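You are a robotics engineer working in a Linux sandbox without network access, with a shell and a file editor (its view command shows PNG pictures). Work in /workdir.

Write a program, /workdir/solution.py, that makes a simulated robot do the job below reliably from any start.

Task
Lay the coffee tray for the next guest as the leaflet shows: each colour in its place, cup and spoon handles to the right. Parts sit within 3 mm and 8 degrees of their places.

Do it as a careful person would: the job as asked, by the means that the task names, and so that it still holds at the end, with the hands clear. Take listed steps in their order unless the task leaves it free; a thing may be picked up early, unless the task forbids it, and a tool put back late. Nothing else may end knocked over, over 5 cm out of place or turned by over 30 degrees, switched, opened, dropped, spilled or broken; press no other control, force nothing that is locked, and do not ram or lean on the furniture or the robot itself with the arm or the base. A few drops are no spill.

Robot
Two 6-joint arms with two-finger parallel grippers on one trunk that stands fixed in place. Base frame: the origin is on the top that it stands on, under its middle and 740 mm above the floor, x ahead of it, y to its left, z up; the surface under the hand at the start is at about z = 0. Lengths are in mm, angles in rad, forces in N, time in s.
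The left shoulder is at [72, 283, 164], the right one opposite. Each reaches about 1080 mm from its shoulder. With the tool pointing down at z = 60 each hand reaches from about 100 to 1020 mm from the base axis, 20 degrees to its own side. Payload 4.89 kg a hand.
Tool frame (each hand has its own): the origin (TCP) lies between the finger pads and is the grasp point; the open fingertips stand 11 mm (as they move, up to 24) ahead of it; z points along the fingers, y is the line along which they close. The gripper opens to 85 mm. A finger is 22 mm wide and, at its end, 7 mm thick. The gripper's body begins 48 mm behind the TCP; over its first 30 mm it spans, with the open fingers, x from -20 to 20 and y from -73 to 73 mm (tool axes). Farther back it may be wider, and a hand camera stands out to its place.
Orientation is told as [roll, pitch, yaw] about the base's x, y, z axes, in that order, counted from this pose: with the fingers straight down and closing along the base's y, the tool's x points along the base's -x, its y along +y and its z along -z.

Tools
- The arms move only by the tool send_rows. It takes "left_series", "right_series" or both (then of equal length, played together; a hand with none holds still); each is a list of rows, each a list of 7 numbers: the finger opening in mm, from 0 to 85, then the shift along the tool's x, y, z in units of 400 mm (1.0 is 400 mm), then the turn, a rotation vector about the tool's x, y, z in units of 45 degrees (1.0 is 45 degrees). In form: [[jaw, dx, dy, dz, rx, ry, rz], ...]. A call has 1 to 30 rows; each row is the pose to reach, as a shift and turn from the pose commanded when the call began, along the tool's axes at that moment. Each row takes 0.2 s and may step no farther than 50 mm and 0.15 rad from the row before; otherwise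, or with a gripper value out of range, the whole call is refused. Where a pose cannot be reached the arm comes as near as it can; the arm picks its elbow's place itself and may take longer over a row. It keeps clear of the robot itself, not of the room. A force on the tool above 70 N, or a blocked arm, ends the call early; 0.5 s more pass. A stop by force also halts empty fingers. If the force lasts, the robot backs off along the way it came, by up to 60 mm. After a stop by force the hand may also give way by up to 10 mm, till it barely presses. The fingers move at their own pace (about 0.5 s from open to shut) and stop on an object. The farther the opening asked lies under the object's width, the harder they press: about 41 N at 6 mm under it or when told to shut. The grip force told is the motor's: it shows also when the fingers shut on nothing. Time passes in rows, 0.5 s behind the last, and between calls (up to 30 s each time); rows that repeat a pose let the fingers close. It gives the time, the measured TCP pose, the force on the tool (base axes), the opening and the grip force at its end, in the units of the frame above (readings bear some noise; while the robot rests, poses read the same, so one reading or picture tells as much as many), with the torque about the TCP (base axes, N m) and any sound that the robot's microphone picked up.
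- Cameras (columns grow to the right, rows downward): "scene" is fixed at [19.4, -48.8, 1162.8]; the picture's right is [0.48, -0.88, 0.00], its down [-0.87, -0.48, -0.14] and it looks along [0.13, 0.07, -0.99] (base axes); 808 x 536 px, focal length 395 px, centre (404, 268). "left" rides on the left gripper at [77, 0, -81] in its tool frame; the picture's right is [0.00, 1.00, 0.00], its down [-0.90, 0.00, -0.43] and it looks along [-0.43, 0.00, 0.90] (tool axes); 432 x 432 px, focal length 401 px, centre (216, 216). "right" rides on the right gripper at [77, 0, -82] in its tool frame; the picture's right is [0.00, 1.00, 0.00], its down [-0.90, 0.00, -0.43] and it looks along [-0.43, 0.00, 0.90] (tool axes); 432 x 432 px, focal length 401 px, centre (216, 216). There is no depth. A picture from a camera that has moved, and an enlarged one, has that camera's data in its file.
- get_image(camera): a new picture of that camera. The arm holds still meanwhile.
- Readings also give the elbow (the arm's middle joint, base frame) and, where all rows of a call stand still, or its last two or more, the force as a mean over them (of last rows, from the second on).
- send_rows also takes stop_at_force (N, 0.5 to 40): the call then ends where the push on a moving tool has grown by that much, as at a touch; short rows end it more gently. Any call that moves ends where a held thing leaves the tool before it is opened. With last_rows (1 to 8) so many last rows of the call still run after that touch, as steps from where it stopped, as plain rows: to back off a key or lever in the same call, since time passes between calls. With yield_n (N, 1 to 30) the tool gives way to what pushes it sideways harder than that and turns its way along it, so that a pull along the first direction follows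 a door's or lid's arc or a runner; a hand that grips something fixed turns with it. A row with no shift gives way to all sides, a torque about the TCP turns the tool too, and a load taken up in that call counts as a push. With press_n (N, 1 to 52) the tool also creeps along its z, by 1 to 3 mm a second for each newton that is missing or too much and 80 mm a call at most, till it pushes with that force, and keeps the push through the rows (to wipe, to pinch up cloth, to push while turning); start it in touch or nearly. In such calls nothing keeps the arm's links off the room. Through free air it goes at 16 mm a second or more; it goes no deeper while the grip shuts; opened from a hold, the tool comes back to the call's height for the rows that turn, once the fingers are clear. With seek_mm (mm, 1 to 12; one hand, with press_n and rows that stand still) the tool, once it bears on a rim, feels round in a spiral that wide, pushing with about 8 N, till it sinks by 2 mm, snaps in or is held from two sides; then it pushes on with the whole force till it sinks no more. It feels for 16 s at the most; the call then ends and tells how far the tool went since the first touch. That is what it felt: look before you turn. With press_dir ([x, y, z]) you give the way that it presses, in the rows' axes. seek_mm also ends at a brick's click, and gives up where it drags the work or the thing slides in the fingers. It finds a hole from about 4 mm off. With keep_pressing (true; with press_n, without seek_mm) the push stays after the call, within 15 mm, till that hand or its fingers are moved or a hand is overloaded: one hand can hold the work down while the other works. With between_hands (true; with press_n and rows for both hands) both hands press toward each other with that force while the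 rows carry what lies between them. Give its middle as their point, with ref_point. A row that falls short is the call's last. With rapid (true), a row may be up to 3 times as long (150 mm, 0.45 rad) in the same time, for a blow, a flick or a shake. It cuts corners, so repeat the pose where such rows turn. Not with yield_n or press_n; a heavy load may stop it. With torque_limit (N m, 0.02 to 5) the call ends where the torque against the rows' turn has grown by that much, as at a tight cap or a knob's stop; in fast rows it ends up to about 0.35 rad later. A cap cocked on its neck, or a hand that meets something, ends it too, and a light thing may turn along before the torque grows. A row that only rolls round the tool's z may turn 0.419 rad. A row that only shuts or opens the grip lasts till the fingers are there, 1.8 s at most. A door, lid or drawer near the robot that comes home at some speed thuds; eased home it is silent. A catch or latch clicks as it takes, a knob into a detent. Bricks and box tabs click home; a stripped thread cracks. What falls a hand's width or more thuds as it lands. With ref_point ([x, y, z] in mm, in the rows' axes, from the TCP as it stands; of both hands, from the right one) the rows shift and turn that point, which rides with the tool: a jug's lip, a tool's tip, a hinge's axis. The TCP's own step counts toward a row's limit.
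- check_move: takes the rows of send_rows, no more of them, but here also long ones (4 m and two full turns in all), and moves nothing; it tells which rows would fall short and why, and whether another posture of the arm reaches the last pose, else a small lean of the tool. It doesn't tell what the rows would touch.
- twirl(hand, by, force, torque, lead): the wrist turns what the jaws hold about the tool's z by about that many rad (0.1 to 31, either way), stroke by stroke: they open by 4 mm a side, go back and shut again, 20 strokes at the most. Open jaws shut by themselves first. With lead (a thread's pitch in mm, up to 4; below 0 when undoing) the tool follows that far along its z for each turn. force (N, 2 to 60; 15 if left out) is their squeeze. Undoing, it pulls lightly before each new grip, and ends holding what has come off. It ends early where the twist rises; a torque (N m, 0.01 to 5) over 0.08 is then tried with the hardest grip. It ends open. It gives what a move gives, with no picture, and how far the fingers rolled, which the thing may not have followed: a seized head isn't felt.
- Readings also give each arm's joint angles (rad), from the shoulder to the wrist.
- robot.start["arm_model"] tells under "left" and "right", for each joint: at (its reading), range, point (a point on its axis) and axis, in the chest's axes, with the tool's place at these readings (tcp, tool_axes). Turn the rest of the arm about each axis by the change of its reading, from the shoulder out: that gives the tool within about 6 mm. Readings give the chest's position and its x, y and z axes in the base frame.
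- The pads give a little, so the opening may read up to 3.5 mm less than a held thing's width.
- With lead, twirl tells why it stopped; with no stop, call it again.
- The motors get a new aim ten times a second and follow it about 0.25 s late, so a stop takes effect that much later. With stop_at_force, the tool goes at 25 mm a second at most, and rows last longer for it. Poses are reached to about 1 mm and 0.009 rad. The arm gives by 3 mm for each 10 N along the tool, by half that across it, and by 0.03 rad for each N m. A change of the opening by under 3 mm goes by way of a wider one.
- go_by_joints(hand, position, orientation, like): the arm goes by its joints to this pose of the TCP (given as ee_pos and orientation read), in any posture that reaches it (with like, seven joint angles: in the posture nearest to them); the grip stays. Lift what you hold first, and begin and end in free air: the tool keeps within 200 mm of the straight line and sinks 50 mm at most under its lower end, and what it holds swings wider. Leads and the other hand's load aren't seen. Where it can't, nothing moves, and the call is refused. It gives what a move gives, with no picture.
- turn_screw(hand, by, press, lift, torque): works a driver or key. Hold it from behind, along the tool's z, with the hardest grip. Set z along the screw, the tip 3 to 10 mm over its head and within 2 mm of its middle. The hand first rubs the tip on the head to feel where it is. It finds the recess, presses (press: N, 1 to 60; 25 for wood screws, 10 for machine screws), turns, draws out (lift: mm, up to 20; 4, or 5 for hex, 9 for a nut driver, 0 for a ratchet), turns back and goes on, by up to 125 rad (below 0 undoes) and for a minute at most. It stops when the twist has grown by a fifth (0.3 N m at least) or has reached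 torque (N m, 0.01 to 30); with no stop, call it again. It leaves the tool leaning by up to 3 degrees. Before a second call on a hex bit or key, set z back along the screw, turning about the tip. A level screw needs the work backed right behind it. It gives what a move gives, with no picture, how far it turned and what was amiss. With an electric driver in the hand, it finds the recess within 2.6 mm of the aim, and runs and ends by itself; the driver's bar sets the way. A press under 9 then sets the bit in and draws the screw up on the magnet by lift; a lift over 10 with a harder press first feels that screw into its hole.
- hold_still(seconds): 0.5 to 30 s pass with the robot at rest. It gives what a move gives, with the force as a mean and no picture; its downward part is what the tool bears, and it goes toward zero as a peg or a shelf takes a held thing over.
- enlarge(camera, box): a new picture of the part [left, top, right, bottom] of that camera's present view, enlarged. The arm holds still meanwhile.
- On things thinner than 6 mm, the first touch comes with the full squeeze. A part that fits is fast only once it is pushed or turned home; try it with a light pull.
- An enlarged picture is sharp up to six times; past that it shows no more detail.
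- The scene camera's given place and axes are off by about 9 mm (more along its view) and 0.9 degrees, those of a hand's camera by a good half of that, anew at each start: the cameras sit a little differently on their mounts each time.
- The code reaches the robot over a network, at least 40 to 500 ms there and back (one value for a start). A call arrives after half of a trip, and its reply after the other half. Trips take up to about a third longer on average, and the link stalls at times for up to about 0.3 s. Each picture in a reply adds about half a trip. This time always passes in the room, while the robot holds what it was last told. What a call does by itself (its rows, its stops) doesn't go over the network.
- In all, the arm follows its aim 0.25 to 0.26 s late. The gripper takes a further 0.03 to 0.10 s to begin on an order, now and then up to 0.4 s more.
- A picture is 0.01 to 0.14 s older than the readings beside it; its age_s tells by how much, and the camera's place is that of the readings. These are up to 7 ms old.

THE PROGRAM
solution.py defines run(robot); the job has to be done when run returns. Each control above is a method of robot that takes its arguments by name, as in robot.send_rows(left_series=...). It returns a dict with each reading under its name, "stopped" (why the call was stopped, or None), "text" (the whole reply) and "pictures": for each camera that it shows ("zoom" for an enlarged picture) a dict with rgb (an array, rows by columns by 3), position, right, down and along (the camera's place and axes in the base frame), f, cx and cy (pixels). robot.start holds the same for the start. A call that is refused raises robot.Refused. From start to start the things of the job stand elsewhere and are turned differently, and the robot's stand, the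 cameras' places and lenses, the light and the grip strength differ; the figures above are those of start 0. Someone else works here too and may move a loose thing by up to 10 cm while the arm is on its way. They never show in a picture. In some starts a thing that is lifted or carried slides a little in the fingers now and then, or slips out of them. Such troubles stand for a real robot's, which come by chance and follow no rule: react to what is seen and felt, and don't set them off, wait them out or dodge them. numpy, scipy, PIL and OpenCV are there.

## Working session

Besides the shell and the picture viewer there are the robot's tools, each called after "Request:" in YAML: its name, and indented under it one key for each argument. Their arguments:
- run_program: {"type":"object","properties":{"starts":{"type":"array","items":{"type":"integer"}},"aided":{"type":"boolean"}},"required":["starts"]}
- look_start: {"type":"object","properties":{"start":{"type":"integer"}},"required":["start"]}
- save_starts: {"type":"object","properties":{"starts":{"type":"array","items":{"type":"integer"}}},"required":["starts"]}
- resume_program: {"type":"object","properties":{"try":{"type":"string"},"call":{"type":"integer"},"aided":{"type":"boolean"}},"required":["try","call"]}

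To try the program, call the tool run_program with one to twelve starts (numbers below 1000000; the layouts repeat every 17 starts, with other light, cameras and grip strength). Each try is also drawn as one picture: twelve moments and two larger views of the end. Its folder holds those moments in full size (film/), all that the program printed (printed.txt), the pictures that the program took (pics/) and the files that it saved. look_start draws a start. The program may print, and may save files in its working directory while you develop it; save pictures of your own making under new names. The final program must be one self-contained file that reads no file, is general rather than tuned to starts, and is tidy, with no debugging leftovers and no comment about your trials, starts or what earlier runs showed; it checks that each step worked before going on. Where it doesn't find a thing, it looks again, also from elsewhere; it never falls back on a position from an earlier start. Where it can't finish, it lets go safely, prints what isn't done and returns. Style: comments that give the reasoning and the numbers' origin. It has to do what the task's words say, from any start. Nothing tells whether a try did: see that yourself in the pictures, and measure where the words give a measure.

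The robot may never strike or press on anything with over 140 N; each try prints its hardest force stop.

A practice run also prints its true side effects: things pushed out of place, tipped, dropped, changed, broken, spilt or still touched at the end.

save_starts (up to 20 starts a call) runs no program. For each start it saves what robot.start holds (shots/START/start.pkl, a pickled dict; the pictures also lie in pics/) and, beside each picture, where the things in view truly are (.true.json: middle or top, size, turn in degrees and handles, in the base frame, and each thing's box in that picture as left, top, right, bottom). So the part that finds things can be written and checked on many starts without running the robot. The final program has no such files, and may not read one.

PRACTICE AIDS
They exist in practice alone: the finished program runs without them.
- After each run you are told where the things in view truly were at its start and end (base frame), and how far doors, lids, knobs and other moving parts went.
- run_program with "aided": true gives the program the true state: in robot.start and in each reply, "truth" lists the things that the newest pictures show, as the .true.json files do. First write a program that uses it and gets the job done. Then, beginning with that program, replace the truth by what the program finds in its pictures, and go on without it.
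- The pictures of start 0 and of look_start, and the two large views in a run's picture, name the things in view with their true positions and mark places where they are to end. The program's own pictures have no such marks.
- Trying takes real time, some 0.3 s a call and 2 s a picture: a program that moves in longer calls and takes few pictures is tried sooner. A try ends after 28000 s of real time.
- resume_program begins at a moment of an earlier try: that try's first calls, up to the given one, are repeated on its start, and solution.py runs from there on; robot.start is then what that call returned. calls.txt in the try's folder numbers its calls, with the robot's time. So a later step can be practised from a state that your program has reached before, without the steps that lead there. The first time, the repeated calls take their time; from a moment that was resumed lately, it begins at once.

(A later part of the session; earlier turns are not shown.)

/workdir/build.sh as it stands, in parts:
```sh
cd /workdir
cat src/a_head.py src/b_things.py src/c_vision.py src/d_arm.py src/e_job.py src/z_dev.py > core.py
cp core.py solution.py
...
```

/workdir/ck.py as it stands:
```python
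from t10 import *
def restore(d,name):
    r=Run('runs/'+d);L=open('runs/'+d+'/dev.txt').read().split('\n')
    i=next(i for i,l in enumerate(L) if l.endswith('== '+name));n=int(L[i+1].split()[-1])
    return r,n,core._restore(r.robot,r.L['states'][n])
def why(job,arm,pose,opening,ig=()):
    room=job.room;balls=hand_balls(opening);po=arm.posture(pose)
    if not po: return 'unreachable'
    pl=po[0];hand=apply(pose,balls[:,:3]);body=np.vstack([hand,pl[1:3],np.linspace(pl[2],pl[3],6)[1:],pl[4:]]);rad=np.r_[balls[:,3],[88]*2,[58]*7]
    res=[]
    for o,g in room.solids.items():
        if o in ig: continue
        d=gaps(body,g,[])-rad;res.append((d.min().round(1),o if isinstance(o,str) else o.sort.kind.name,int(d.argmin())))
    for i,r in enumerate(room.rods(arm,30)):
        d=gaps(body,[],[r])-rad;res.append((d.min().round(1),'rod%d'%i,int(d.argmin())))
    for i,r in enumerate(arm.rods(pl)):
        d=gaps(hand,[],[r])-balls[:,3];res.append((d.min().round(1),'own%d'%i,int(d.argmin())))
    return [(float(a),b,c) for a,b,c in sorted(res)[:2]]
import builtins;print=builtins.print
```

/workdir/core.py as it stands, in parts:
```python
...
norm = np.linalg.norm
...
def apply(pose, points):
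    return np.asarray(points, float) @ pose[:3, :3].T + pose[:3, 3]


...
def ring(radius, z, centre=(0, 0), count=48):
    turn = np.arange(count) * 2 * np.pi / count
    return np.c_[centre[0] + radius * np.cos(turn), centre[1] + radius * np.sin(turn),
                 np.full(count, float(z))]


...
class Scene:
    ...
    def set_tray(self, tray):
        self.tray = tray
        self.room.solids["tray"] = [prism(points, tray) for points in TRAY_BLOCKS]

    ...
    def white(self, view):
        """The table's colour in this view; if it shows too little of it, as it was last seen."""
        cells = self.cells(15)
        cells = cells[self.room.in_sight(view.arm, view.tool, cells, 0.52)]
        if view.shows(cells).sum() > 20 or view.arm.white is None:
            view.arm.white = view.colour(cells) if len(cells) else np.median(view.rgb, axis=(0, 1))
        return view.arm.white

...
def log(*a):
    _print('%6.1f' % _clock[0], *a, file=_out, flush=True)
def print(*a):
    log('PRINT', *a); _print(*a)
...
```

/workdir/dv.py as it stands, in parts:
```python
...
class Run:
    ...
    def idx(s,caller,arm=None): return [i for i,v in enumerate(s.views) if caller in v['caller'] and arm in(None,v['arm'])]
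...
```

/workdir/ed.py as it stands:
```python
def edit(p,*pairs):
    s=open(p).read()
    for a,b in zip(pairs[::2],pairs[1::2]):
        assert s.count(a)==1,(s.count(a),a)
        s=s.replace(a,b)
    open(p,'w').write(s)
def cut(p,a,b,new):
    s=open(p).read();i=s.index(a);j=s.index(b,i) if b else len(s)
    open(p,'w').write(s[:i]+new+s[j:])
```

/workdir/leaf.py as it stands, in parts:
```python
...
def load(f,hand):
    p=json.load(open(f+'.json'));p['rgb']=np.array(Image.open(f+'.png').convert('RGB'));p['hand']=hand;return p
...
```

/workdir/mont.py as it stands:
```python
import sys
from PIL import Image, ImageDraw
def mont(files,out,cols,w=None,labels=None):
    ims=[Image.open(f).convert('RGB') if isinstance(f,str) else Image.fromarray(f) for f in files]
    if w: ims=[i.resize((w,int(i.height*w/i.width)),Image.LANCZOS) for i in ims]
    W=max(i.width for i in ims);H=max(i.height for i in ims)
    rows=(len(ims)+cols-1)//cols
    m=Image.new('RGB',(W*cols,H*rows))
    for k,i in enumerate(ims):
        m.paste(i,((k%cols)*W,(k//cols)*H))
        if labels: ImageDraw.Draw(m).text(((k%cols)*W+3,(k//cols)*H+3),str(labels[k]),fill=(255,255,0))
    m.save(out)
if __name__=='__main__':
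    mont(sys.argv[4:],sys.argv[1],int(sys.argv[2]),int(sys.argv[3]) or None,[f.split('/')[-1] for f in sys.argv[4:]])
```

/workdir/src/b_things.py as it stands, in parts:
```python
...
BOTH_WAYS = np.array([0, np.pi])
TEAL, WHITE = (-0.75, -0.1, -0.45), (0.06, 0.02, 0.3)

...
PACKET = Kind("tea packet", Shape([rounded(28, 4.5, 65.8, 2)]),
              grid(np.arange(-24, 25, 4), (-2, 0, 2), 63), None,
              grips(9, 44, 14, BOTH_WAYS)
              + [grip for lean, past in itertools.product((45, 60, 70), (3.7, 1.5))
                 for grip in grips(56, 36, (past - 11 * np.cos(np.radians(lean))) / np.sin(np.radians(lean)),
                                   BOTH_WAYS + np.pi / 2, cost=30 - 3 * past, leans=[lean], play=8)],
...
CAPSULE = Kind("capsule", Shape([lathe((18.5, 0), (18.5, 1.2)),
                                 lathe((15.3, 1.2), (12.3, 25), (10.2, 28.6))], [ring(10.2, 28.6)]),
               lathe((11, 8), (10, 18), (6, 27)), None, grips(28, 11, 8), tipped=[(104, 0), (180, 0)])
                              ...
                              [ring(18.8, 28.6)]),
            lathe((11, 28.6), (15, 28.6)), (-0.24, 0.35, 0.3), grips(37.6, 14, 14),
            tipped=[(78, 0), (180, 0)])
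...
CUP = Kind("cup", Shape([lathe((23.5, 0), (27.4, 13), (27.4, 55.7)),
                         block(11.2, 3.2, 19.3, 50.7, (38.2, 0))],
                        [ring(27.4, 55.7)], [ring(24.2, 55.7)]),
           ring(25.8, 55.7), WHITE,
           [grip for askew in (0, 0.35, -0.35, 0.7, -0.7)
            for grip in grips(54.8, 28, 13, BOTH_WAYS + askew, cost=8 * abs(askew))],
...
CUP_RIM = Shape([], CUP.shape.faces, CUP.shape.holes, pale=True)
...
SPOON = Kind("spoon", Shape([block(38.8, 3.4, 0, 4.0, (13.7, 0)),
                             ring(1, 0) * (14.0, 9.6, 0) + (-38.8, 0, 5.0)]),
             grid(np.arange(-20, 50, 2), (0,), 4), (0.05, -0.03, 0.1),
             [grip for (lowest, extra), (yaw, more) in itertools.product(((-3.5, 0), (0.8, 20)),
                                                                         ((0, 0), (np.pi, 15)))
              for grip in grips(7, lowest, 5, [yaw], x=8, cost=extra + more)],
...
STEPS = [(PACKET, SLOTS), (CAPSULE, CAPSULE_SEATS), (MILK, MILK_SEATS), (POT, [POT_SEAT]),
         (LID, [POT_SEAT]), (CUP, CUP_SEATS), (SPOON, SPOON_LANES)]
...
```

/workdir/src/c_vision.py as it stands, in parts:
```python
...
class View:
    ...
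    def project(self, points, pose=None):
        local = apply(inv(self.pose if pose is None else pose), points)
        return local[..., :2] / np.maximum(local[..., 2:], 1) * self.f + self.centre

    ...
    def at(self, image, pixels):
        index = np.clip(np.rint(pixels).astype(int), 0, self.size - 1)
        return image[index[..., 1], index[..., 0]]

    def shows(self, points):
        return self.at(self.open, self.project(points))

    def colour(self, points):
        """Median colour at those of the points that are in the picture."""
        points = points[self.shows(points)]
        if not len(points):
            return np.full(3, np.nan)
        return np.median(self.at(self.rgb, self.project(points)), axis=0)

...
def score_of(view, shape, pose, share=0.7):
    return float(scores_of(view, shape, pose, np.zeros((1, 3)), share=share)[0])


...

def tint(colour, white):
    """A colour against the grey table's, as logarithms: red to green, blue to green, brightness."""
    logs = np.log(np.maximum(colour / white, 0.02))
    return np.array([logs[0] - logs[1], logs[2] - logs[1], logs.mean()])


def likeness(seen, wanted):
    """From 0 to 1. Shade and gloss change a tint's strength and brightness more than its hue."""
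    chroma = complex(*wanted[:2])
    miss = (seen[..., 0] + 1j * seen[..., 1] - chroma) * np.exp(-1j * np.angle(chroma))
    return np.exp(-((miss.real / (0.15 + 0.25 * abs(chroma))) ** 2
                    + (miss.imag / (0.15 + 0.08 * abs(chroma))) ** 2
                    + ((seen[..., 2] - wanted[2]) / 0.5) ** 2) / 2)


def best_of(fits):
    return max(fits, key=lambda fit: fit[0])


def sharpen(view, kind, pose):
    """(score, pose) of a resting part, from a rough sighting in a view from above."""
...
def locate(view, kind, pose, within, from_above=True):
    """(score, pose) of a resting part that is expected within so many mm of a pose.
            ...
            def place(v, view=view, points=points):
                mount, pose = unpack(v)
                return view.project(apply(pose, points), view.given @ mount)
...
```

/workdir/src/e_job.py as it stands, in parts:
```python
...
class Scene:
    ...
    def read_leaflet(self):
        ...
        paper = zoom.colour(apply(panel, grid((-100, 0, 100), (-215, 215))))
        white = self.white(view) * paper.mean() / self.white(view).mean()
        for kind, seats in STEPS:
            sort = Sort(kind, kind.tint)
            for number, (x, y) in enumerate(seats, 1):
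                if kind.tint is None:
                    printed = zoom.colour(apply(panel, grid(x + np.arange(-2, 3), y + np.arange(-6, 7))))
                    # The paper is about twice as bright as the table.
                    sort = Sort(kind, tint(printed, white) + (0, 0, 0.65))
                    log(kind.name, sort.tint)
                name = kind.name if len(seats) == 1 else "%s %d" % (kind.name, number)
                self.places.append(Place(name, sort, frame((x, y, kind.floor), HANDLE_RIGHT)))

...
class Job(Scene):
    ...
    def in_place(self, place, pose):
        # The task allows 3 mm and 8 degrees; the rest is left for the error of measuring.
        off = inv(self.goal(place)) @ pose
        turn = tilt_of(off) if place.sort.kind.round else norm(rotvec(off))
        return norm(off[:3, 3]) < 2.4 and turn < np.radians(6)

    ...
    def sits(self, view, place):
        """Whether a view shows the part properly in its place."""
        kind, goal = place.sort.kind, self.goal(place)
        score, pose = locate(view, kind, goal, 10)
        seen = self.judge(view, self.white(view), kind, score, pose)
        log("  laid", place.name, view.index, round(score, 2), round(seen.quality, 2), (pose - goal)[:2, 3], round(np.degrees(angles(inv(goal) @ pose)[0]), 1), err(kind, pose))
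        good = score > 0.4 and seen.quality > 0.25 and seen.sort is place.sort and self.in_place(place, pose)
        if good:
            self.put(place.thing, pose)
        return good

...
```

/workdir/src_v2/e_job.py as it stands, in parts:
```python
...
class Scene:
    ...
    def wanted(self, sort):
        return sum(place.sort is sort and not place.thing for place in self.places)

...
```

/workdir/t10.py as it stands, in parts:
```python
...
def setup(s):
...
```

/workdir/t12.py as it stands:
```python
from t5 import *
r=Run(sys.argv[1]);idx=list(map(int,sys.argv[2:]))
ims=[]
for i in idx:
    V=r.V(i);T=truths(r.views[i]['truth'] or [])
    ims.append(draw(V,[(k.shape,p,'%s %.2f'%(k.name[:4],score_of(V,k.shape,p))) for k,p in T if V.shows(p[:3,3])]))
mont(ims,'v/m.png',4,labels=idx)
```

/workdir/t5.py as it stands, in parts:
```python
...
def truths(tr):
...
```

View /workdir/v/m.png

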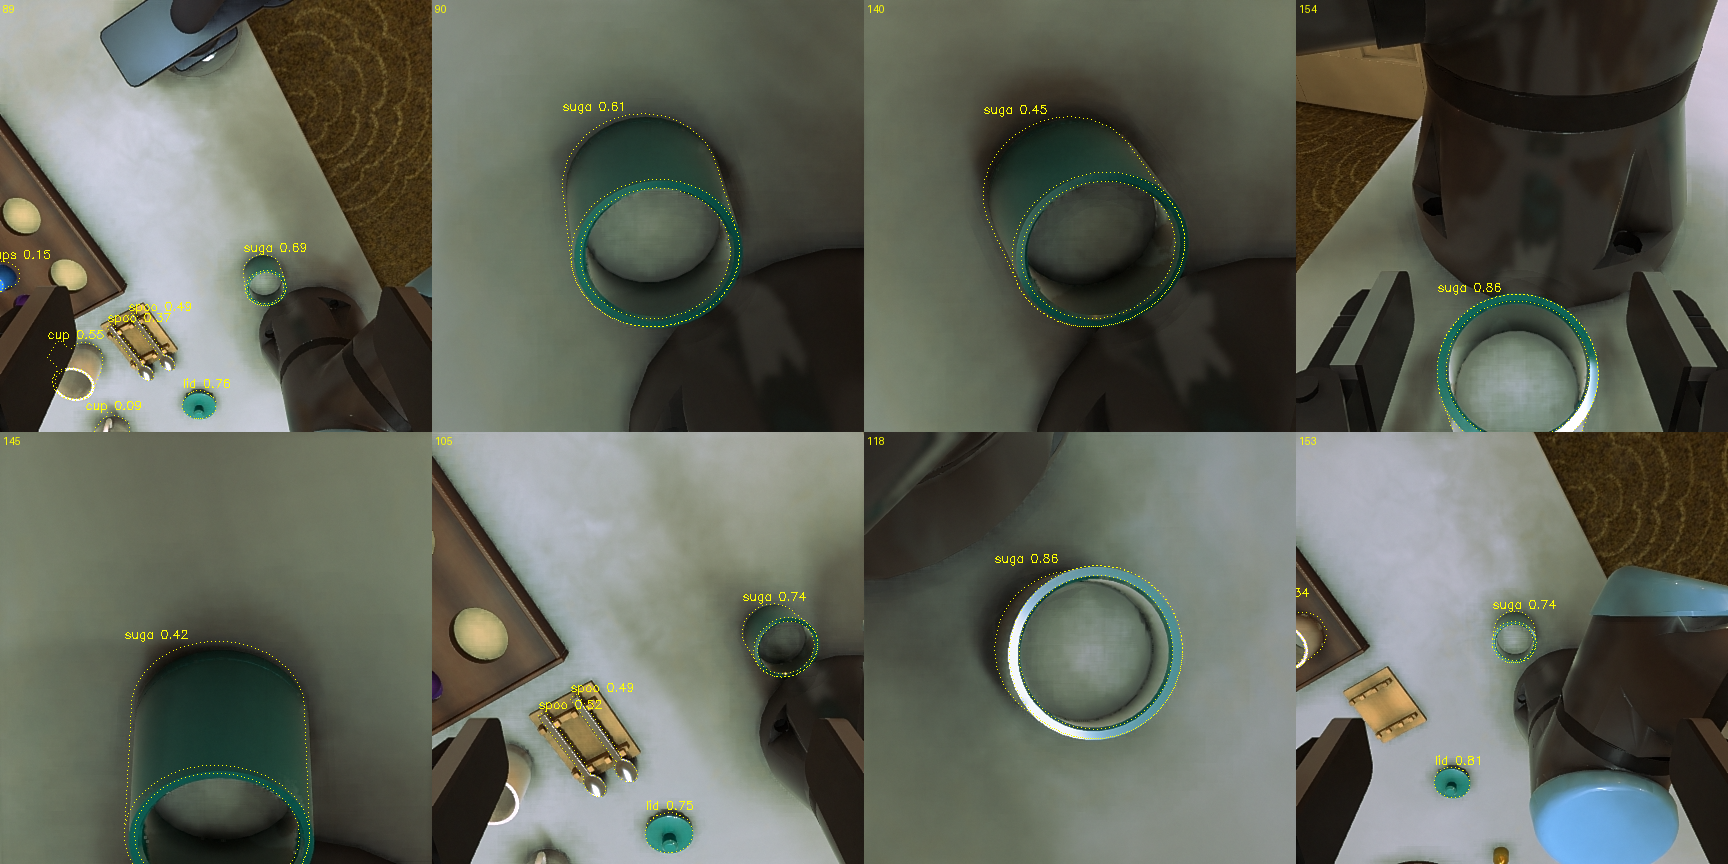

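```bash
cd /workdir && cat > t30.py <<'EOF'
from ck import *
import collections
def collect():
  rows=[]
  for d in ('013_start0','014_start2','014_start3','014_start4','014_start5','016_start2','016_start4'):
    r=Run('runs/'+d);_,job=setup(int(d.split('start')[-1])%17)
    tr=list(r.tray.values())[0];job.set_tray(tr)
    L=open('runs/'+d+'/dev.txt').read().split('\n')
    pan={PACKET:[],CAPSULE:[]}
    for l in L[:20]:
        for k in pan:
            if l[7:].startswith(k.name+' ['): pan[k].append(np.array(l.split('[')[1].strip(']').split(),float))
    seen=set()
    for i,v in enumerate(r.views):
        c=v['caller']
        if not v['truth'] or not any(x in c for x in('survey','approach','close_in','inspect','look_for')) or 'refind_tray' in c: continue
        V=r.V(i);V.arm.white=getattr(V.arm,'white',None);job.arms=[r.arms['left'],r.arms['right']];job.room.arms=[V.arm]
        if V.arm.white is None and 'enlarge' in c: continue
        w=V.arm.white if 'enlarge' in c else job.white(V)
        for k,p in truths(v['truth']):
            if p[2,3]>k.floor+2 and p[2,3]>k.waiting+2: continue
            if not V.shows(apply(p,k.points)).mean()>.7: continue
            sc,p=locate(V,k,p,3,'close_in' not in c and 'approach' not in c)
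            if sc<.5: continue
            col=V.colour(apply(p,k.patch))
            pts=np.vstack([ring(k.radius+e,0,apply(p,k.middle)[:2]) for e in(8,16,24)]);pts=pts[V.shows(pts)]
            px=V.at(V.rgb,V.project(pts))
            rows.append((d,i,k.name,p[2,3],sc,col,w,px,[np.array(k.tint)] if k.tint else pan[k]))
  pickle.dump(rows,open('tints.pkl','wb'))
collect()
EOF
time python3 t30.py && cat > t31.py <<'EOF'
from dv import *
import builtins;print=builtins.print
rows=pickle.load(open('tints.pkl','rb'))
def T(c,w):
    l=np.log(np.maximum(c/w,.02));return np.stack([l[...,0]-l[...,1],l[...,2]-l[...,1],l.mean(-1)],-1)
def local(px,w):
    if len(px)==0: return w
    t=T(px,w);g=(norm(t[:,:2],axis=1)<.25)&(t[:,2]>-1.3)&(t[:,2]<.6)
    return np.median(px[g],0) if g.sum()>20 else w
G={}
for d,i,k,z,sc,col,w,px,want in rows:
    if np.isnan(col).any(): continue
    a,b=T(col,w),T(col,local(px,w));j=int(np.argmax([likeness(b,x) for x in want]))
    G.setdefault((k,j),[]).append((a,b,likeness(a,want[j]),likeness(b,want[j]),want[j],d,i,z))
for key in sorted(G):
    g=G[key];a=np.array([x[0] for x in g]);b=np.array([x[1] for x in g])
    print(key,len(g),'want',np.mean([x[4] for x in g],0),'glob',a.mean(0),a.std(0),'loc',b.mean(0),b.std(0),'lk',np.percentile([x[2] for x in g],[0,5,25]),np.percentile([x[3] for x in g],[0,5,25]))
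for key in sorted(G):
    for x in sorted(G[key],key=lambda x:x[3])[:2]:
        if x[3]<.2: print(key,x[5:],x[0],x[1],round(x[3],2))
EOF
python3 t31.py
```

```text
('capsule', 0) 102 want [ 0.73  0.99 -0.47] glob [ 0.63  1.07 -0.41] [0.11 0.12 0.26] loc [ 0.56  1.1  -0.03] [0.13 0.13 0.46] lk [0.08 0.36 0.6 ] [0.02 0.05 0.1 ]
('capsule', 1) 118 want [-0.63  0.58 -0.46] glob [-0.76  0.65 -0.39] [0.25 0.19 0.26] loc [-0.83  0.67 -0.03] [0.26 0.19 0.44] lk [0.03 0.07 0.5 ] [0.02 0.04 0.1 ]
('capsule', 2) 110 want [ 0.88 -1.   -0.49] glob [ 0.74 -1.18 -0.44] [0.08 0.29 0.24] loc [ 0.69 -1.19 -0.19] [0.1  0.29 0.42] lk [0.01 0.13 0.3 ] [0.01 0.06 0.13]
('capsule', 3) 98 want [ 0.18 -0.02 -1.27] glob [ 0.18 -0.02 -1.43] [0.07 0.09 0.23] loc [ 0.12 -0.03 -1.19] [0.11 0.09 0.43] lk [0.2  0.3  0.57] [0.11 0.17 0.31]
('cup', 0) 149 want [0.06 0.02 0.3 ] glob [0.1  0.04 0.32] [0.03 0.07 0.15] loc [0.09 0.04 0.45] [0.05 0.08 0.25] lk [0.24 0.48 0.79] [0.07 0.21 0.68]
('lid', 0) 77 want [-0.75 -0.1  -0.45] glob [-0.92 -0.05 -0.56] [0.13 0.06 0.16] loc [-0.92 -0.07 -0.51] [0.13 0.06 0.26] lk [0.37 0.46 0.61] [0.23 0.41 0.57]
('milk pot', 0) 209 want [-0.24  0.35  0.3 ] glob [-0.21  0.33  0.32] [0.06 0.1  0.26] loc [-0.25  0.31  0.61] [0.11 0.09 0.41] lk [0.19 0.38 0.65] [0.06 0.12 0.31]
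('spoon', 0) 157 want [ 0.05 -0.03  0.1 ] glob [0.03 0.01 0.03] [0.07 0.16 0.44] loc [0.02 0.01 0.17] [0.11 0.18 0.54] lk [0.   0.1  0.26] [0.   0.03 0.14]
('sugar pot', 0) 56 want [-0.75 -0.1  -0.45] glob [-0.87 -0.05 -0.66] [0.48 0.07 0.43] loc [-0.87  0.01 -0.37] [0.5  0.06 0.37] lk [0.   0.   0.34] [0.   0.   0.18]
('tea packet', 0) 97 want [ 0.36 -1.6  -0.15] glob [ 0.28 -1.42 -0.23] [0.06 0.16 0.22] loc [ 0.26 -1.43  0.02] [0.07 0.18 0.27] lk [0.33 0.53 0.69] [0.19 0.43 0.61]
('tea packet', 1) 87 want [-0.79 -0.88 -0.64] glob [-0.79 -0.68 -0.59] [0.06 0.07 0.24] loc [-0.81 -0.7  -0.43] [0.08 0.08 0.3 ] lk [0.13 0.47 0.65] [0.11 0.23 0.49]
('tea packet', 2) 98 want [ 1.53 -0.13 -0.69] glob [ 1.37 -0.05 -0.7 ] [0.1  0.07 0.26] loc [ 1.33 -0.07 -0.46] [0.1  0.06 0.35] lk [0.33 0.44 0.73] [0.14 0.33 0.45]
('capsule', 0) ('013_start0', 80, np.float64(9.0)) [ 0.65  1.3  -0.1 ] [0.43 1.3  0.58] 0.02
('capsule', 0) ('014_start5', 63, np.float64(9.0)) [ 0.58  1.25 -0.03] [0.46 1.24 0.53] 0.03
('capsule', 1) ('013_start0', 95, np.float64(9.0)) [-1.03  0.85  0.09] [-1.19  0.89  0.64] 0.02
('capsule', 1) ('016_start2', 132, np.float64(9.0)) [-0.9   0.8  -0.18] [-1.13  0.79  0.6 ] 0.03
('capsule', 2) ('016_start2', 87, np.float64(9.0)) [ 0.9  -1.93 -1.04] [ 0.9  -1.93 -1.04] 0.01
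('capsule', 2) ('016_start2', 134, np.float64(9.0)) [ 0.76 -1.4  -0.54] [ 0.55 -1.43  0.27] 0.03
('capsule', 3) ('016_start4', 87, np.float64(9.0)) [ 0.01  0.14 -0.74] [-0.07  0.08 -0.4 ] 0.11
('capsule', 3) ('014_start3', 90, np.float64(9.0)) [ 0.2  -0.06 -1.46] [-0.03 -0.06 -0.57] 0.11
('cup', 0) ('016_start2', 142, np.float64(9.0)) [0.12 0.17 0.69] [-0.02  0.23  1.19] 0.07
('cup', 0) ('016_start4', 86, np.float64(9.0)) [0.1  0.22 0.65] [-0.04  0.2   1.15] 0.1
('milk pot', 0) ('016_start4', 90, np.float64(9.0)) [-0.24  0.41  0.24] [-0.47  0.39  1.36] 0.06
('milk pot', 0) ('016_start4', 82, np.float64(9.0)) [-0.24  0.4   0.28] [-0.49  0.43  1.28] 0.07
('spoon', 0) ('013_start0', 54, np.float64(12.0)) [ 0.26 -0.63 -1.51] [ 0.27 -0.64 -1.52] 0.0
('spoon', 0) ('014_start2', 102, np.float64(12.0)) [ 0.28 -0.53 -1.3 ] [ 0.27 -0.57 -1.36] 0.0
('sugar pot', 0) ('014_start2', 23, np.float64(0.0)) [-2.12 -0.06 -1.65] [-2.11  0.07 -1.1 ] 0.0
('sugar pot', 0) ('014_start2', 107, np.float64(0.0)) [-2.03 -0.09 -1.41] [-2.07  0.04 -0.78] 0.0
('tea packet', 0) ('016_start2', 134, np.float64(19.0)) [ 0.3  -1.28  0.11] [ 0.16 -1.33  0.68] 0.19
('tea packet', 1) ('016_start4', 53, np.float64(19.0)) [-0.79 -0.7  -0.41] [-1.01 -0.68  0.15] 0.11
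('tea packet', 1) ('014_start4', 52, np.float64(19.0)) [-0.82 -0.7  -0.28] [-1.01 -0.67  0.1 ] 0.13
('tea packet', 2) ('014_start5', 67, np.float64(19.0)) [ 1.34  0.02 -0.48] [ 1.11 -0.04  0.25] 0.14
('tea packet', 2) ('016_start2', 135, np.float64(19.0)) [ 1.4   0.02 -0.39] [ 1.22 -0.03  0.25] 0.15
real	0m50.435s
user	0m47.768s
sys	0m3.111s
```

```bash
cd /workdir && cat > t31.py <<'EOF'
from dv import *
import builtins;print=builtins.print
rows=pickle.load(open('tints.pkl','rb'))
def ratio(t):
    g=t[2]-(t[0]+t[1])/3;return np.exp([g+t[0],g,g+t[1]])
def T(r,p):
    l=np.log((r+p)/(1+p));return np.array([l[0]-l[1],l[2]-l[1],l.mean()])
def lk(seen,wanted,a,b,c,e):
    chroma = complex(*wanted[:2])
    miss = (seen[0] + 1j * seen[1] - chroma) * np.exp(-1j * np.angle(chroma))
    return np.exp(-((miss.real / (a + b * abs(chroma))) ** 2 + (miss.imag / (a + c * abs(chroma))) ** 2 + ((seen[2] - wanted[2]) / e) ** 2) / 2)
D=[]
for d,i,k,z,sc,col,w,px,want in rows:
    if np.isnan(col).any(): continue
    j=int(np.argmax([likeness(tint(col,w),x) for x in want]));D.append(((k,j),col/w,ratio(want[j]),d,i))
keys=sorted({x[0] for x in D})
for p,par in((0.0001,(.15,.25,.08,.5)),(0.1,(.13,.25,.08,.45)),(0.2,(.12,.25,.08,.42)),(0.3,(.11,.25,.08,.38))):
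    print('pedestal',p)
    W={}
    for key in keys:
        g=[x for x in D if x[0]==key];t=np.array([T(x[1],p) for x in g])
        fixed=key[0] not in('capsule','tea packet')
        w=[np.median(t,0) if fixed else T(x[2],p) for x in g];W[key]=np.mean(w,0)
        l=[lk(a,b,*par) for a,b in zip(t,w)]
        others={}
        for x in D:
            if x[0]!=key and not {x[0][0],key[0]}<={'lid','sugar pot'} and not {x[0][0],key[0]}<={'cup','spoon'}: others.setdefault(x[0],[]).append(lk(T(x[1],p),W[key],*par))
        o=max(others,key=lambda k:np.percentile(others[k],90))
        print('  %-18s'%str(key),W[key],np.median(t,0),t.std(0),'lk',np.percentile(l,[0,5,25]),'table %.2f'%lk(np.zeros(3),W[key],*par),o[0][:4],o[1],'%.2f'%np.percentile(others[o],90))
EOF
python3 t31.py
```

```text
pedestal 0.0001
  ('capsule', 0)     [ 0.73  0.99 -0.47] [ 0.64  1.08 -0.39] [0.11 0.12 0.26] lk [0.08 0.36 0.6 ] table 0.02 caps 3 0.02
  ('capsule', 1)     [-0.63  0.58 -0.46] [-0.83  0.69 -0.36] [0.14 0.1  0.23] lk [0.13 0.32 0.52] table 0.04 milk 0 0.21
  ('capsule', 2)     [ 0.88 -1.   -0.49] [ 0.75 -1.22 -0.41] [0.08 0.29 0.24] lk [0.01 0.13 0.3 ] table 0.01 spoo 0 0.07
  ('capsule', 3)     [ 0.18 -0.01 -1.27] [ 0.18  0.   -1.41] [0.09 0.09 0.28] lk [0.18 0.3  0.5 ] table 0.03 spoo 0 0.14
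  ('cup', 0)         [0.1  0.04 0.33] [0.1  0.04 0.33] [0.03 0.07 0.15] lk [0.33 0.53 0.83] table 0.67 milk 0 0.12
  ('lid', 0)         [-0.94 -0.07 -0.56] [-0.94 -0.07 -0.56] [0.13 0.06 0.16] lk [0.42 0.59 0.82] table 0.03 milk 0 0.06
  ('milk pot', 0)    [-0.23  0.36  0.32] [-0.23  0.36  0.32] [0.06 0.1  0.26] lk [0.18 0.37 0.66] table 0.20 spoo 0 0.48
  ('spoon', 0)       [0.02 0.02 0.05] [0.02 0.02 0.05] [0.07 0.16 0.44] lk [0.   0.06 0.31] table 0.98 milk 0 0.19
  ('sugar pot', 0)   [-0.75 -0.05 -0.49] [-0.75 -0.05 -0.49] [0.48 0.07 0.43] lk [0.   0.   0.37] table 0.05 milk 0 0.11
  ('tea packet', 0)  [ 0.36 -1.6  -0.15] [ 0.29 -1.4  -0.19] [0.06 0.16 0.22] lk [0.33 0.53 0.69] table 0.01 caps 2 0.29
  ('tea packet', 1)  [-0.79 -0.88 -0.64] [-0.79 -0.66 -0.55] [0.06 0.07 0.24] lk [0.13 0.47 0.65] table 0.01 suga 0 0.10
  ('tea packet', 2)  [ 1.53 -0.13 -0.69] [ 1.37 -0.04 -0.64] [0.1  0.07 0.26] lk [0.33 0.44 0.73] table 0.01 spoo 0 0.02
pedestal 0.1
  ('capsule', 0)     [ 0.61  0.84 -0.4 ] [ 0.53  0.92 -0.33] [0.07 0.12 0.22] lk [0.05 0.31 0.59] table 0.02 caps 3 0.03
  ('capsule', 1)     [-0.51  0.52 -0.39] [-0.68  0.63 -0.3 ] [0.12 0.1  0.2 ] lk [0.1  0.27 0.54] table 0.04 milk 0 0.24
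  ('capsule', 2)     [ 0.8  -0.79 -0.4 ] [ 0.68 -0.97 -0.32] [0.07 0.2  0.19] lk [0.1  0.18 0.37] table 0.02 spoo 0 0.07
  ('capsule', 3)     [ 0.13 -0.01 -1.06] [ 0.13  0.   -1.16] [0.06 0.06 0.2 ] lk [0.25 0.43 0.65] table 0.04 spoo 0 0.19
  ('cup', 0)         [0.1  0.04 0.3 ] [0.1  0.04 0.3 ] [0.03 0.07 0.14] lk [0.27 0.49 0.8 ] table 0.64 milk 0 0.10
  ('lid', 0)         [-0.78 -0.06 -0.48] [-0.78 -0.06 -0.48] [0.11 0.06 0.14] lk [0.4  0.62 0.86] table 0.03 milk 0 0.07
  ('milk pot', 0)    [-0.21  0.34  0.29] [-0.21  0.34  0.29] [0.05 0.09 0.24] lk [0.16 0.34 0.62] table 0.18 spoo 0 0.45
  ('spoon', 0)       [0.02 0.02 0.05] [0.02 0.02 0.05] [0.06 0.14 0.39] lk [0.   0.06 0.28] table 0.97 milk 0 0.17
  ('sugar pot', 0)   [-0.6  -0.04 -0.43] [-0.6  -0.04 -0.43] [0.28 0.06 0.32] lk [0.02 0.03 0.41] table 0.06 milk 0 0.12
  ('tea packet', 0)  [ 0.33 -1.35 -0.09] [ 0.27 -1.18 -0.14] [0.05 0.1  0.19] lk [0.33 0.59 0.73] table 0.01 caps 2 0.23
  ('tea packet', 1)  [-0.68 -0.75 -0.55] [-0.67 -0.57 -0.47] [0.06 0.05 0.2 ] lk [0.14 0.51 0.67] table 0.01 suga 0 0.11
  ('tea packet', 2)  [ 1.32 -0.09 -0.57] [ 1.17 -0.03 -0.54] [0.07 0.05 0.2 ] lk [0.46 0.54 0.77] table 0.01 spoo 0 0.02
pedestal 0.2
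  ('capsule', 0)     [ 0.52  0.73 -0.36] [ 0.46  0.81 -0.29] [0.06 0.12 0.19] lk [0.04 0.32 0.59] table 0.02 caps 3 0.03
  ('capsule', 1)     [-0.44  0.47 -0.35] [-0.58  0.58 -0.26] [0.11 0.1  0.18] lk [0.07 0.24 0.54] table 0.05 milk 0 0.29
  ('capsule', 2)     [ 0.73 -0.65 -0.34] [ 0.63 -0.8  -0.27] [0.06 0.16 0.16] lk [0.14 0.22 0.41] table 0.02 spoo 0 0.08
  ('capsule', 3)     [ 0.11 -0.01 -0.91] [ 0.1   0.   -0.99] [0.05 0.05 0.16] lk [0.32 0.51 0.76] table 0.07 spoo 0 0.25
  ('cup', 0)         [0.09 0.03 0.28] [0.09 0.03 0.28] [0.03 0.06 0.13] lk [0.25 0.47 0.8 ] table 0.64 milk 0 0.10
  ('lid', 0)         [-0.67 -0.06 -0.42] [-0.67 -0.06 -0.42] [0.09 0.05 0.12] lk [0.41 0.65 0.86] table 0.04 milk 0 0.08
  ('milk pot', 0)    [-0.2   0.32  0.27] [-0.2   0.32  0.27] [0.05 0.09 0.23] lk [0.16 0.34 0.62] table 0.17 spoo 0 0.45
  ('spoon', 0)       [0.02 0.02 0.04] [0.02 0.02 0.04] [0.05 0.12 0.35] lk [0.   0.09 0.28] table 0.97 milk 0 0.17
  ('sugar pot', 0)   [-0.5  -0.04 -0.38] [-0.5  -0.04 -0.38] [0.21 0.05 0.27] lk [0.06 0.1  0.42] table 0.08 milk 0 0.15
  ('tea packet', 0)  [ 0.32 -1.18 -0.06] [ 0.25 -1.03 -0.11] [0.05 0.08 0.16] lk [0.32 0.58 0.73] table 0.02 caps 2 0.21
  ('tea packet', 1)  [-0.6  -0.65 -0.48] [-0.59 -0.5  -0.42] [0.06 0.04 0.17] lk [0.16 0.56 0.69] table 0.02 suga 0 0.13
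  ('tea packet', 2)  [ 1.16 -0.08 -0.49] [ 1.02 -0.03 -0.46] [0.07 0.04 0.17] lk [0.51 0.58 0.8 ] table 0.01 spoo 0 0.03
pedestal 0.3
  ('capsule', 0)     [ 0.46  0.65 -0.32] [ 0.4   0.72 -0.26] [0.05 0.12 0.17] lk [0.03 0.31 0.57] table 0.03 caps 3 0.04
  ('capsule', 1)     [-0.38  0.43 -0.31] [-0.51  0.53 -0.22] [0.1  0.1  0.16] lk [0.05 0.21 0.54] table 0.06 milk 0 0.31
  ('capsule', 2)     [ 0.67 -0.56 -0.29] [ 0.58 -0.69 -0.23] [0.06 0.13 0.14] lk [0.17 0.23 0.45] table 0.02 spoo 0 0.08
  ('capsule', 3)     [ 0.09 -0.01 -0.81] [ 0.08  0.   -0.87] [0.04 0.04 0.13] lk [0.36 0.56 0.8 ] table 0.08 spoo 0 0.29
  ('cup', 0)         [0.08 0.03 0.26] [0.08 0.03 0.26] [0.03 0.06 0.12] lk [0.23 0.44 0.79] table 0.62 milk 0 0.09
  ('lid', 0)         [-0.59 -0.05 -0.38] [-0.59 -0.05 -0.38] [0.08 0.05 0.1 ] lk [0.4  0.66 0.87] table 0.04 milk 0 0.09
  ('milk pot', 0)    [-0.18  0.31  0.26] [-0.18  0.31  0.26] [0.05 0.09 0.21] lk [0.15 0.32 0.6 ] table 0.16 spoo 0 0.44
  ('spoon', 0)       [0.02 0.01 0.04] [0.02 0.01 0.04] [0.05 0.11 0.32] lk [0.   0.09 0.26] table 0.97 milk 0 0.17
  ('sugar pot', 0)   [-0.43 -0.04 -0.35] [-0.43 -0.04 -0.35] [0.17 0.05 0.23] lk [0.08 0.17 0.43] table 0.09 milk 0 0.16
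  ('tea packet', 0)  [ 0.3  -1.05 -0.04] [ 0.24 -0.92 -0.09] [0.05 0.07 0.15] lk [0.28 0.56 0.73] table 0.02 caps 2 0.19
  ('tea packet', 1)  [-0.53 -0.58 -0.43] [-0.53 -0.45 -0.38] [0.06 0.04 0.15] lk [0.16 0.59 0.71] table 0.02 suga 0 0.14
  ('tea packet', 2)  [ 1.04 -0.06 -0.42] [ 0.9  -0.02 -0.41] [0.07 0.03 0.14] lk [0.51 0.57 0.8 ] table 0.01 spoo 0 0.03
```

```bash
cd /workdir && cat > e1.py <<'EOF'
from ed import edit, cut
cut('src/c_vision.py','def tint(colour, white):','def best_of','''def tint(colour, white):
    """A colour against the grey table's, as logarithms: red to green, blue to green, brightness.

    The pedestal keeps a channel that is nearly black from swaying the result.
    """
    logs = np.log((colour / white + 0.2) / 1.2)
    return np.array([logs[0] - logs[1], logs[2] - logs[1], logs.mean()])


def likeness(seen, wanted):
    """From 0 to 1. Shade makes a colour darker and deeper, but hardly changes its hue."""
    chroma = complex(*wanted[:2])
    miss = (complex(*seen[:2]) - chroma) * np.exp(-1j * np.angle(chroma))
    lighter = seen[2] - wanted[2]
    spreads = np.array([0.12, 0.13, 0.42]) + abs(chroma) * np.array(
        [0.6 if miss.real > 0 else 0.25, 0.1, 0 if lighter > 0 else 0.4])
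    return np.exp(-norm((miss.real, miss.imag, lighter) / spreads) ** 2 / 2)


''')
edit('src/b_things.py','TEAL, WHITE = (-0.75, -0.1, -0.45), (0.06, 0.02, 0.3)','TEAL, WHITE = (-0.55, -0.05, -0.38), (0.08, 0.03, 0.27)','(-0.24, 0.35, 0.3)','(-0.2, 0.32, 0.27)','(0.05, -0.03, 0.1)','(0.03, -0.01, 0.05)')
edit('src/e_job.py','tint(printed, white) + (0, 0, 0.65)','tint(1.9 * printed, white)',
'''        good = score > 0.4 and seen.quality > 0.25 and seen.sort is place.sort and self.in_place(place, pose)
''','''        # An empty seat or the open pot has much the outline of a part, but not its colour. Steel
        # only mirrors what is round it.
        good = (score > 0.4 and (seen.quality > 0.25 or kind is SPOON) and seen.sort is place.sort
                and self.in_place(place, pose))
''')
EOF
python3 e1.py; sh build.sh; cat > t31.py <<'EOF'
from dv import *
import builtins;print=builtins.print
rows=pickle.load(open('tints.pkl','rb'))
K={k.name:k for k,_ in STEPS}
def ratio(t):
    g=t[2]-(t[0]+t[1])/3;return np.exp([g+t[0],g,g+t[1]])
D=[]
for d,i,k,z,sc,col,w,px,want in rows:
    if np.isnan(col).any(): continue
    want=[np.array(K[k].tint)] if K[k].tint else [tint(ratio(x),1) for x in want]
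    t=tint(col,w);j=int(np.argmax([likeness(t,x) for x in want]));D.append(((k,j),t,want[j],d,i))
for key in sorted({x[0] for x in D}):
    g=[x for x in D if x[0]==key];W=np.mean([x[2] for x in g],0);others={}
    for x in D:
        if x[0]!=key and not {x[0][0],key[0]}<={'lid','sugar pot'} and not {x[0][0],key[0]}<={'cup','spoon'}: others.setdefault(x[0],[]).append(likeness(x[1],W))
    o=max(others,key=lambda k:np.percentile(others[k],90))
    print('  %-18s'%str(key),'lk',np.percentile([likeness(x[1],x[2]) for x in g],[0,5,25]),'table %.2f'%likeness(np.zeros(3),W),o[0][:4],o[1],'%.2f'%np.percentile(others[o],90))
EOF
python3 t31.py; python3 - <<'EOF'
from t5 import *
import builtins;print=builtins.print
r=Run('runs/016_start4');idx=[]
for i in r.idx('survey'):
    v=r.views[i]
    V=r.V(i)
    for k,p in truths(v['truth']):
        if k is CUP and abs(p[1,3]-400)<20 and V.shows(apply(p,k.middle)): idx.append(i);print(i,v['caller'][-3:],V.project(apply(p,k.middle)).round(),round(score_of(V,CUP_RIM,p),2),round(locate(V,k,p,6)[0],2))
print(idx)
EOF
```

```text
  ('capsule', 0)     lk [0.11 0.47 0.66] table 0.02 caps 3 0.05
  ('capsule', 1)     lk [0.26 0.5  0.72] table 0.05 milk 0 0.29
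  ('capsule', 2)     lk [0.24 0.33 0.52] table 0.02 spoo 0 0.08
  ('capsule', 3)     lk [0.24 0.49 0.79] table 0.07 spoo 0 0.27
  ('cup', 0)         lk [0.29 0.51 0.84] table 0.70 milk 0 0.13
  ('lid', 0)         lk [0.66 0.76 0.87] table 0.07 milk 0 0.14
  ('milk pot', 0)    lk [0.27 0.44 0.66] table 0.19 spoo 0 0.48
  ('spoon', 0)       lk [0.   0.13 0.29] table 0.96 milk 0 0.15
  ('sugar pot', 0)   lk [0.06 0.42 0.69] table 0.07 milk 0 0.14
  ('tea packet', 0)  lk [0.34 0.64 0.82] table 0.02 caps 2 0.33
  ('tea packet', 1)  lk [0.19 0.64 0.77] table 0.02 suga 0 0.16
  ('tea packet', 2)  lk [0.71 0.78 0.82] table 0.01 caps 3 0.04
15 ['look_over', 'look_from', 'look'] [280. 186.] 0.54 0.52
16 ['notice', 'enlarge', 'look'] [225. 256.] 0.55 0.54
33 ['look_over', 'look_from', 'look'] [258. 119.] 0.51 0.53
72 ['look_over', 'look_from', 'look'] [145. 209.] 0.61 0.61
73 ['notice', 'enlarge', 'look'] [219. 218.] 0.59 0.57
[15, 16, 33, 72, 73]
```

```bash
cd /workdir && sed -n 12,42p runs/016_start4/dev.txt | cut -c1-70; grep -n "zoom\|seen" runs/016_start2/dev.txt | sed -n 1,42p | cut -c1-70 | awk '{printf "%s; ", $0}' | sed 's/  */ /g'; python3 t12.py runs/016_start4 15 16 33 73
```

```text
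  89.6    seen 15 lid 0.77 [393.72 342.69]
  89.6    seen 15 sugar pot 0.67 [551.1  282.55]
  89.6    zoom 16 milk pot 0.41 [271.51 400.38]
  89.6    seen 15 milk pot 0.41 [271.51 400.38]
  89.6    zoom 17 cup 0.62 [439.24 260.74]
  89.6    seen 15 cup 0.62 [439.24 260.74]
  89.6    zoom 18 spoon 0.44 [292.94 261.89]
  89.6    seen 15 spoon 0.44 [292.94 261.89]
  89.6    zoom 19 spoon 0.53 [256.49 262.54]
  89.6    seen 15 spoon 0.53 [256.49 262.54]
 119.9    seen 22 capsule 0.85 [ 340.97 -488.81]
 119.9    seen 22 tea packet 0.73 [ 331.92 -340.54]
 119.9    seen 22 tea packet 0.67 [ 371.81 -341.76]
 119.9    zoom 23 capsule 0.51 [ 516.79 -348.56]
 119.9    seen 22 capsule 0.51 [ 516.79 -348.56]
 119.9    zoom 24 tea packet 0.7 [ 421.87 -340.71]
 119.9    seen 22 tea packet 0.7 [ 421.87 -340.71]
 127.9    seen 25 milk pot 0.9 [ 133.13 -226.59]
 127.9    seen 25 milk pot 0.87 [ 285.15 -259.22]
 127.9    seen 25 capsule 0.86 [ 78.11 -23.3 ]
 127.9    zoom 26 capsule 0.71 [ 195.67 -312.84]
 127.9    seen 25 capsule 0.71 [ 195.67 -312.84]
 207.0 == tea packet 1
 207.0    checkpoint 102
 223.6 plan right True 1.4 [92. -0.  0.]
 225.1   close 36 0.95 0.69 [ 377.3  -340.77    5.  ] [5.49 1.  ] -90.
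 230.7   grip 9.4 [-0.07  0.4  -0.6 ]
 238.3      in hand 0.91 [-0.5 -0.1  0.2] -0.0 | 0.90 [-0.5 -0.1  0.3]
 238.3   held 37 0.91 [ 0.07  0.52 -0.21] [-0. -0. -0.] 8.7 TRUE-est [
 238.3   tray 0.99 [-0.04  0.01] 0.03
 242.1   over [ 0.86 -0.77 20.81] [ 0.34 -0.3  20.62]
12: 87.5 seen 15 lid 0.79 [262.62 449.45]; 13: 87.5 zoom 16 cup 0.58 [362.13 294.29]; 14: 87.5 seen 15 cup 0.58 [362.13 294.29]; 15: 87.5 zoom 17 cup 0.57 [405.84 426.74]; 16: 87.5 seen 15 cup 0.57 [405.84 426.74]; 17: 87.5 zoom 18 spoon 0.56 [292.19 313.23]; 18: 87.5 seen 15 spoon 0.56 [292.19 313.23]; 19: 87.5 zoom 19 spoon 0.17 [319.17 282.17]; 20: 97.1 seen 20 capsule 0.8 [164.46 100.64]; 21: 97.1 zoom 21 sugar pot 0.01 [ 74.11 299.76]; 22: 97.1 zoom 22 spoon 0.04 [237.03 316. ]; 23: 126.0 seen 25 milk pot 0.95 [ 284. -363.2]; 24: 126.0 seen 25 milk pot 0.94 [ 255.78 -229.62]; 25: 126.0 seen 25 capsule 0.86 [ 417.11 -427.25]; 26: 126.0 seen 25 capsule 0.8 [ 570.81 -303.03]; 27: 126.0 seen 25 tea packet 0.71 [ 332.11 -289.26]; 28: 126.0 zoom 26 tea packet 0.79 [ 376.9 -289.32]; 29: 126.0 seen 25 tea packet 0.79 [ 376.9 -289.32]; 30: 126.0 zoom 27 spoon 0.25 [ 450.87 -317.12]; 31: 126.0 zoom 28 tea packet 0.3 [ 413.03 -288.36]; 32: 133.2 seen 29 capsule 0.87 [ 90.55 -207.49]; 33: 140.4 zoom 31 spoon 0.24 [ 416.46 -467.66]; 34: 140.4 zoom 32 spoon 0.23 [ 578.42 -345.43]; 35: 147.4 zoom 34 tea packet 0.83 [ 421.92 -289.81]; 36: 147.4 seen 33 tea packet 0.83 [ 421.92 -289.81]; 37: 155.6 zoom 36 spoon 0.24 [ 296.17 -399.14]; 38: 163.6 zoom 38 spoon 0.0 [235.21 -97.06]; 39: 163.6 zoom 39 spoon 0.26 [ 304.98 -269.64]; 40: 163.6 zoom 40 spoon 0.0 [235.19 -95.75]; 41: 171.3 zoom 42 spoon 0.22 [165.5 62.78]; 42: 187.1 zoom 44 spoon 0.33 [276.86 406.55]; 43: 196.9 zoom 46 spoon 0.17 [ 93.34 -253.07]; 44: 203.3 zoom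 48 spoon 0.72 [256.38 312.52]; 45: 203.3 seen 47 spoon 0.72 [256.38 312.52]; 89: 335.5 seen 59 capsule 0.9 [ 416.45 -397.99]; 181: 660.5 zoom 90 sugar pot 0.06 [ 74.43 299.88]; 186:1177.3 zoom 118 sugar pot 0.54 [ 74.58 298.81]; 187:1177.3 seen 117 sugar pot 0.54 [ 74.58 298.81]; 274:1404.6 zoom 140 sugar pot 0.01 [ 74.08 299.61]; 275:1430.5 zoom 145 sugar pot 0.02 [ 73.77 301.01]; 276:1492.3 seen 153 sugar pot 0.68 [ 74.55 299.51]; 
```

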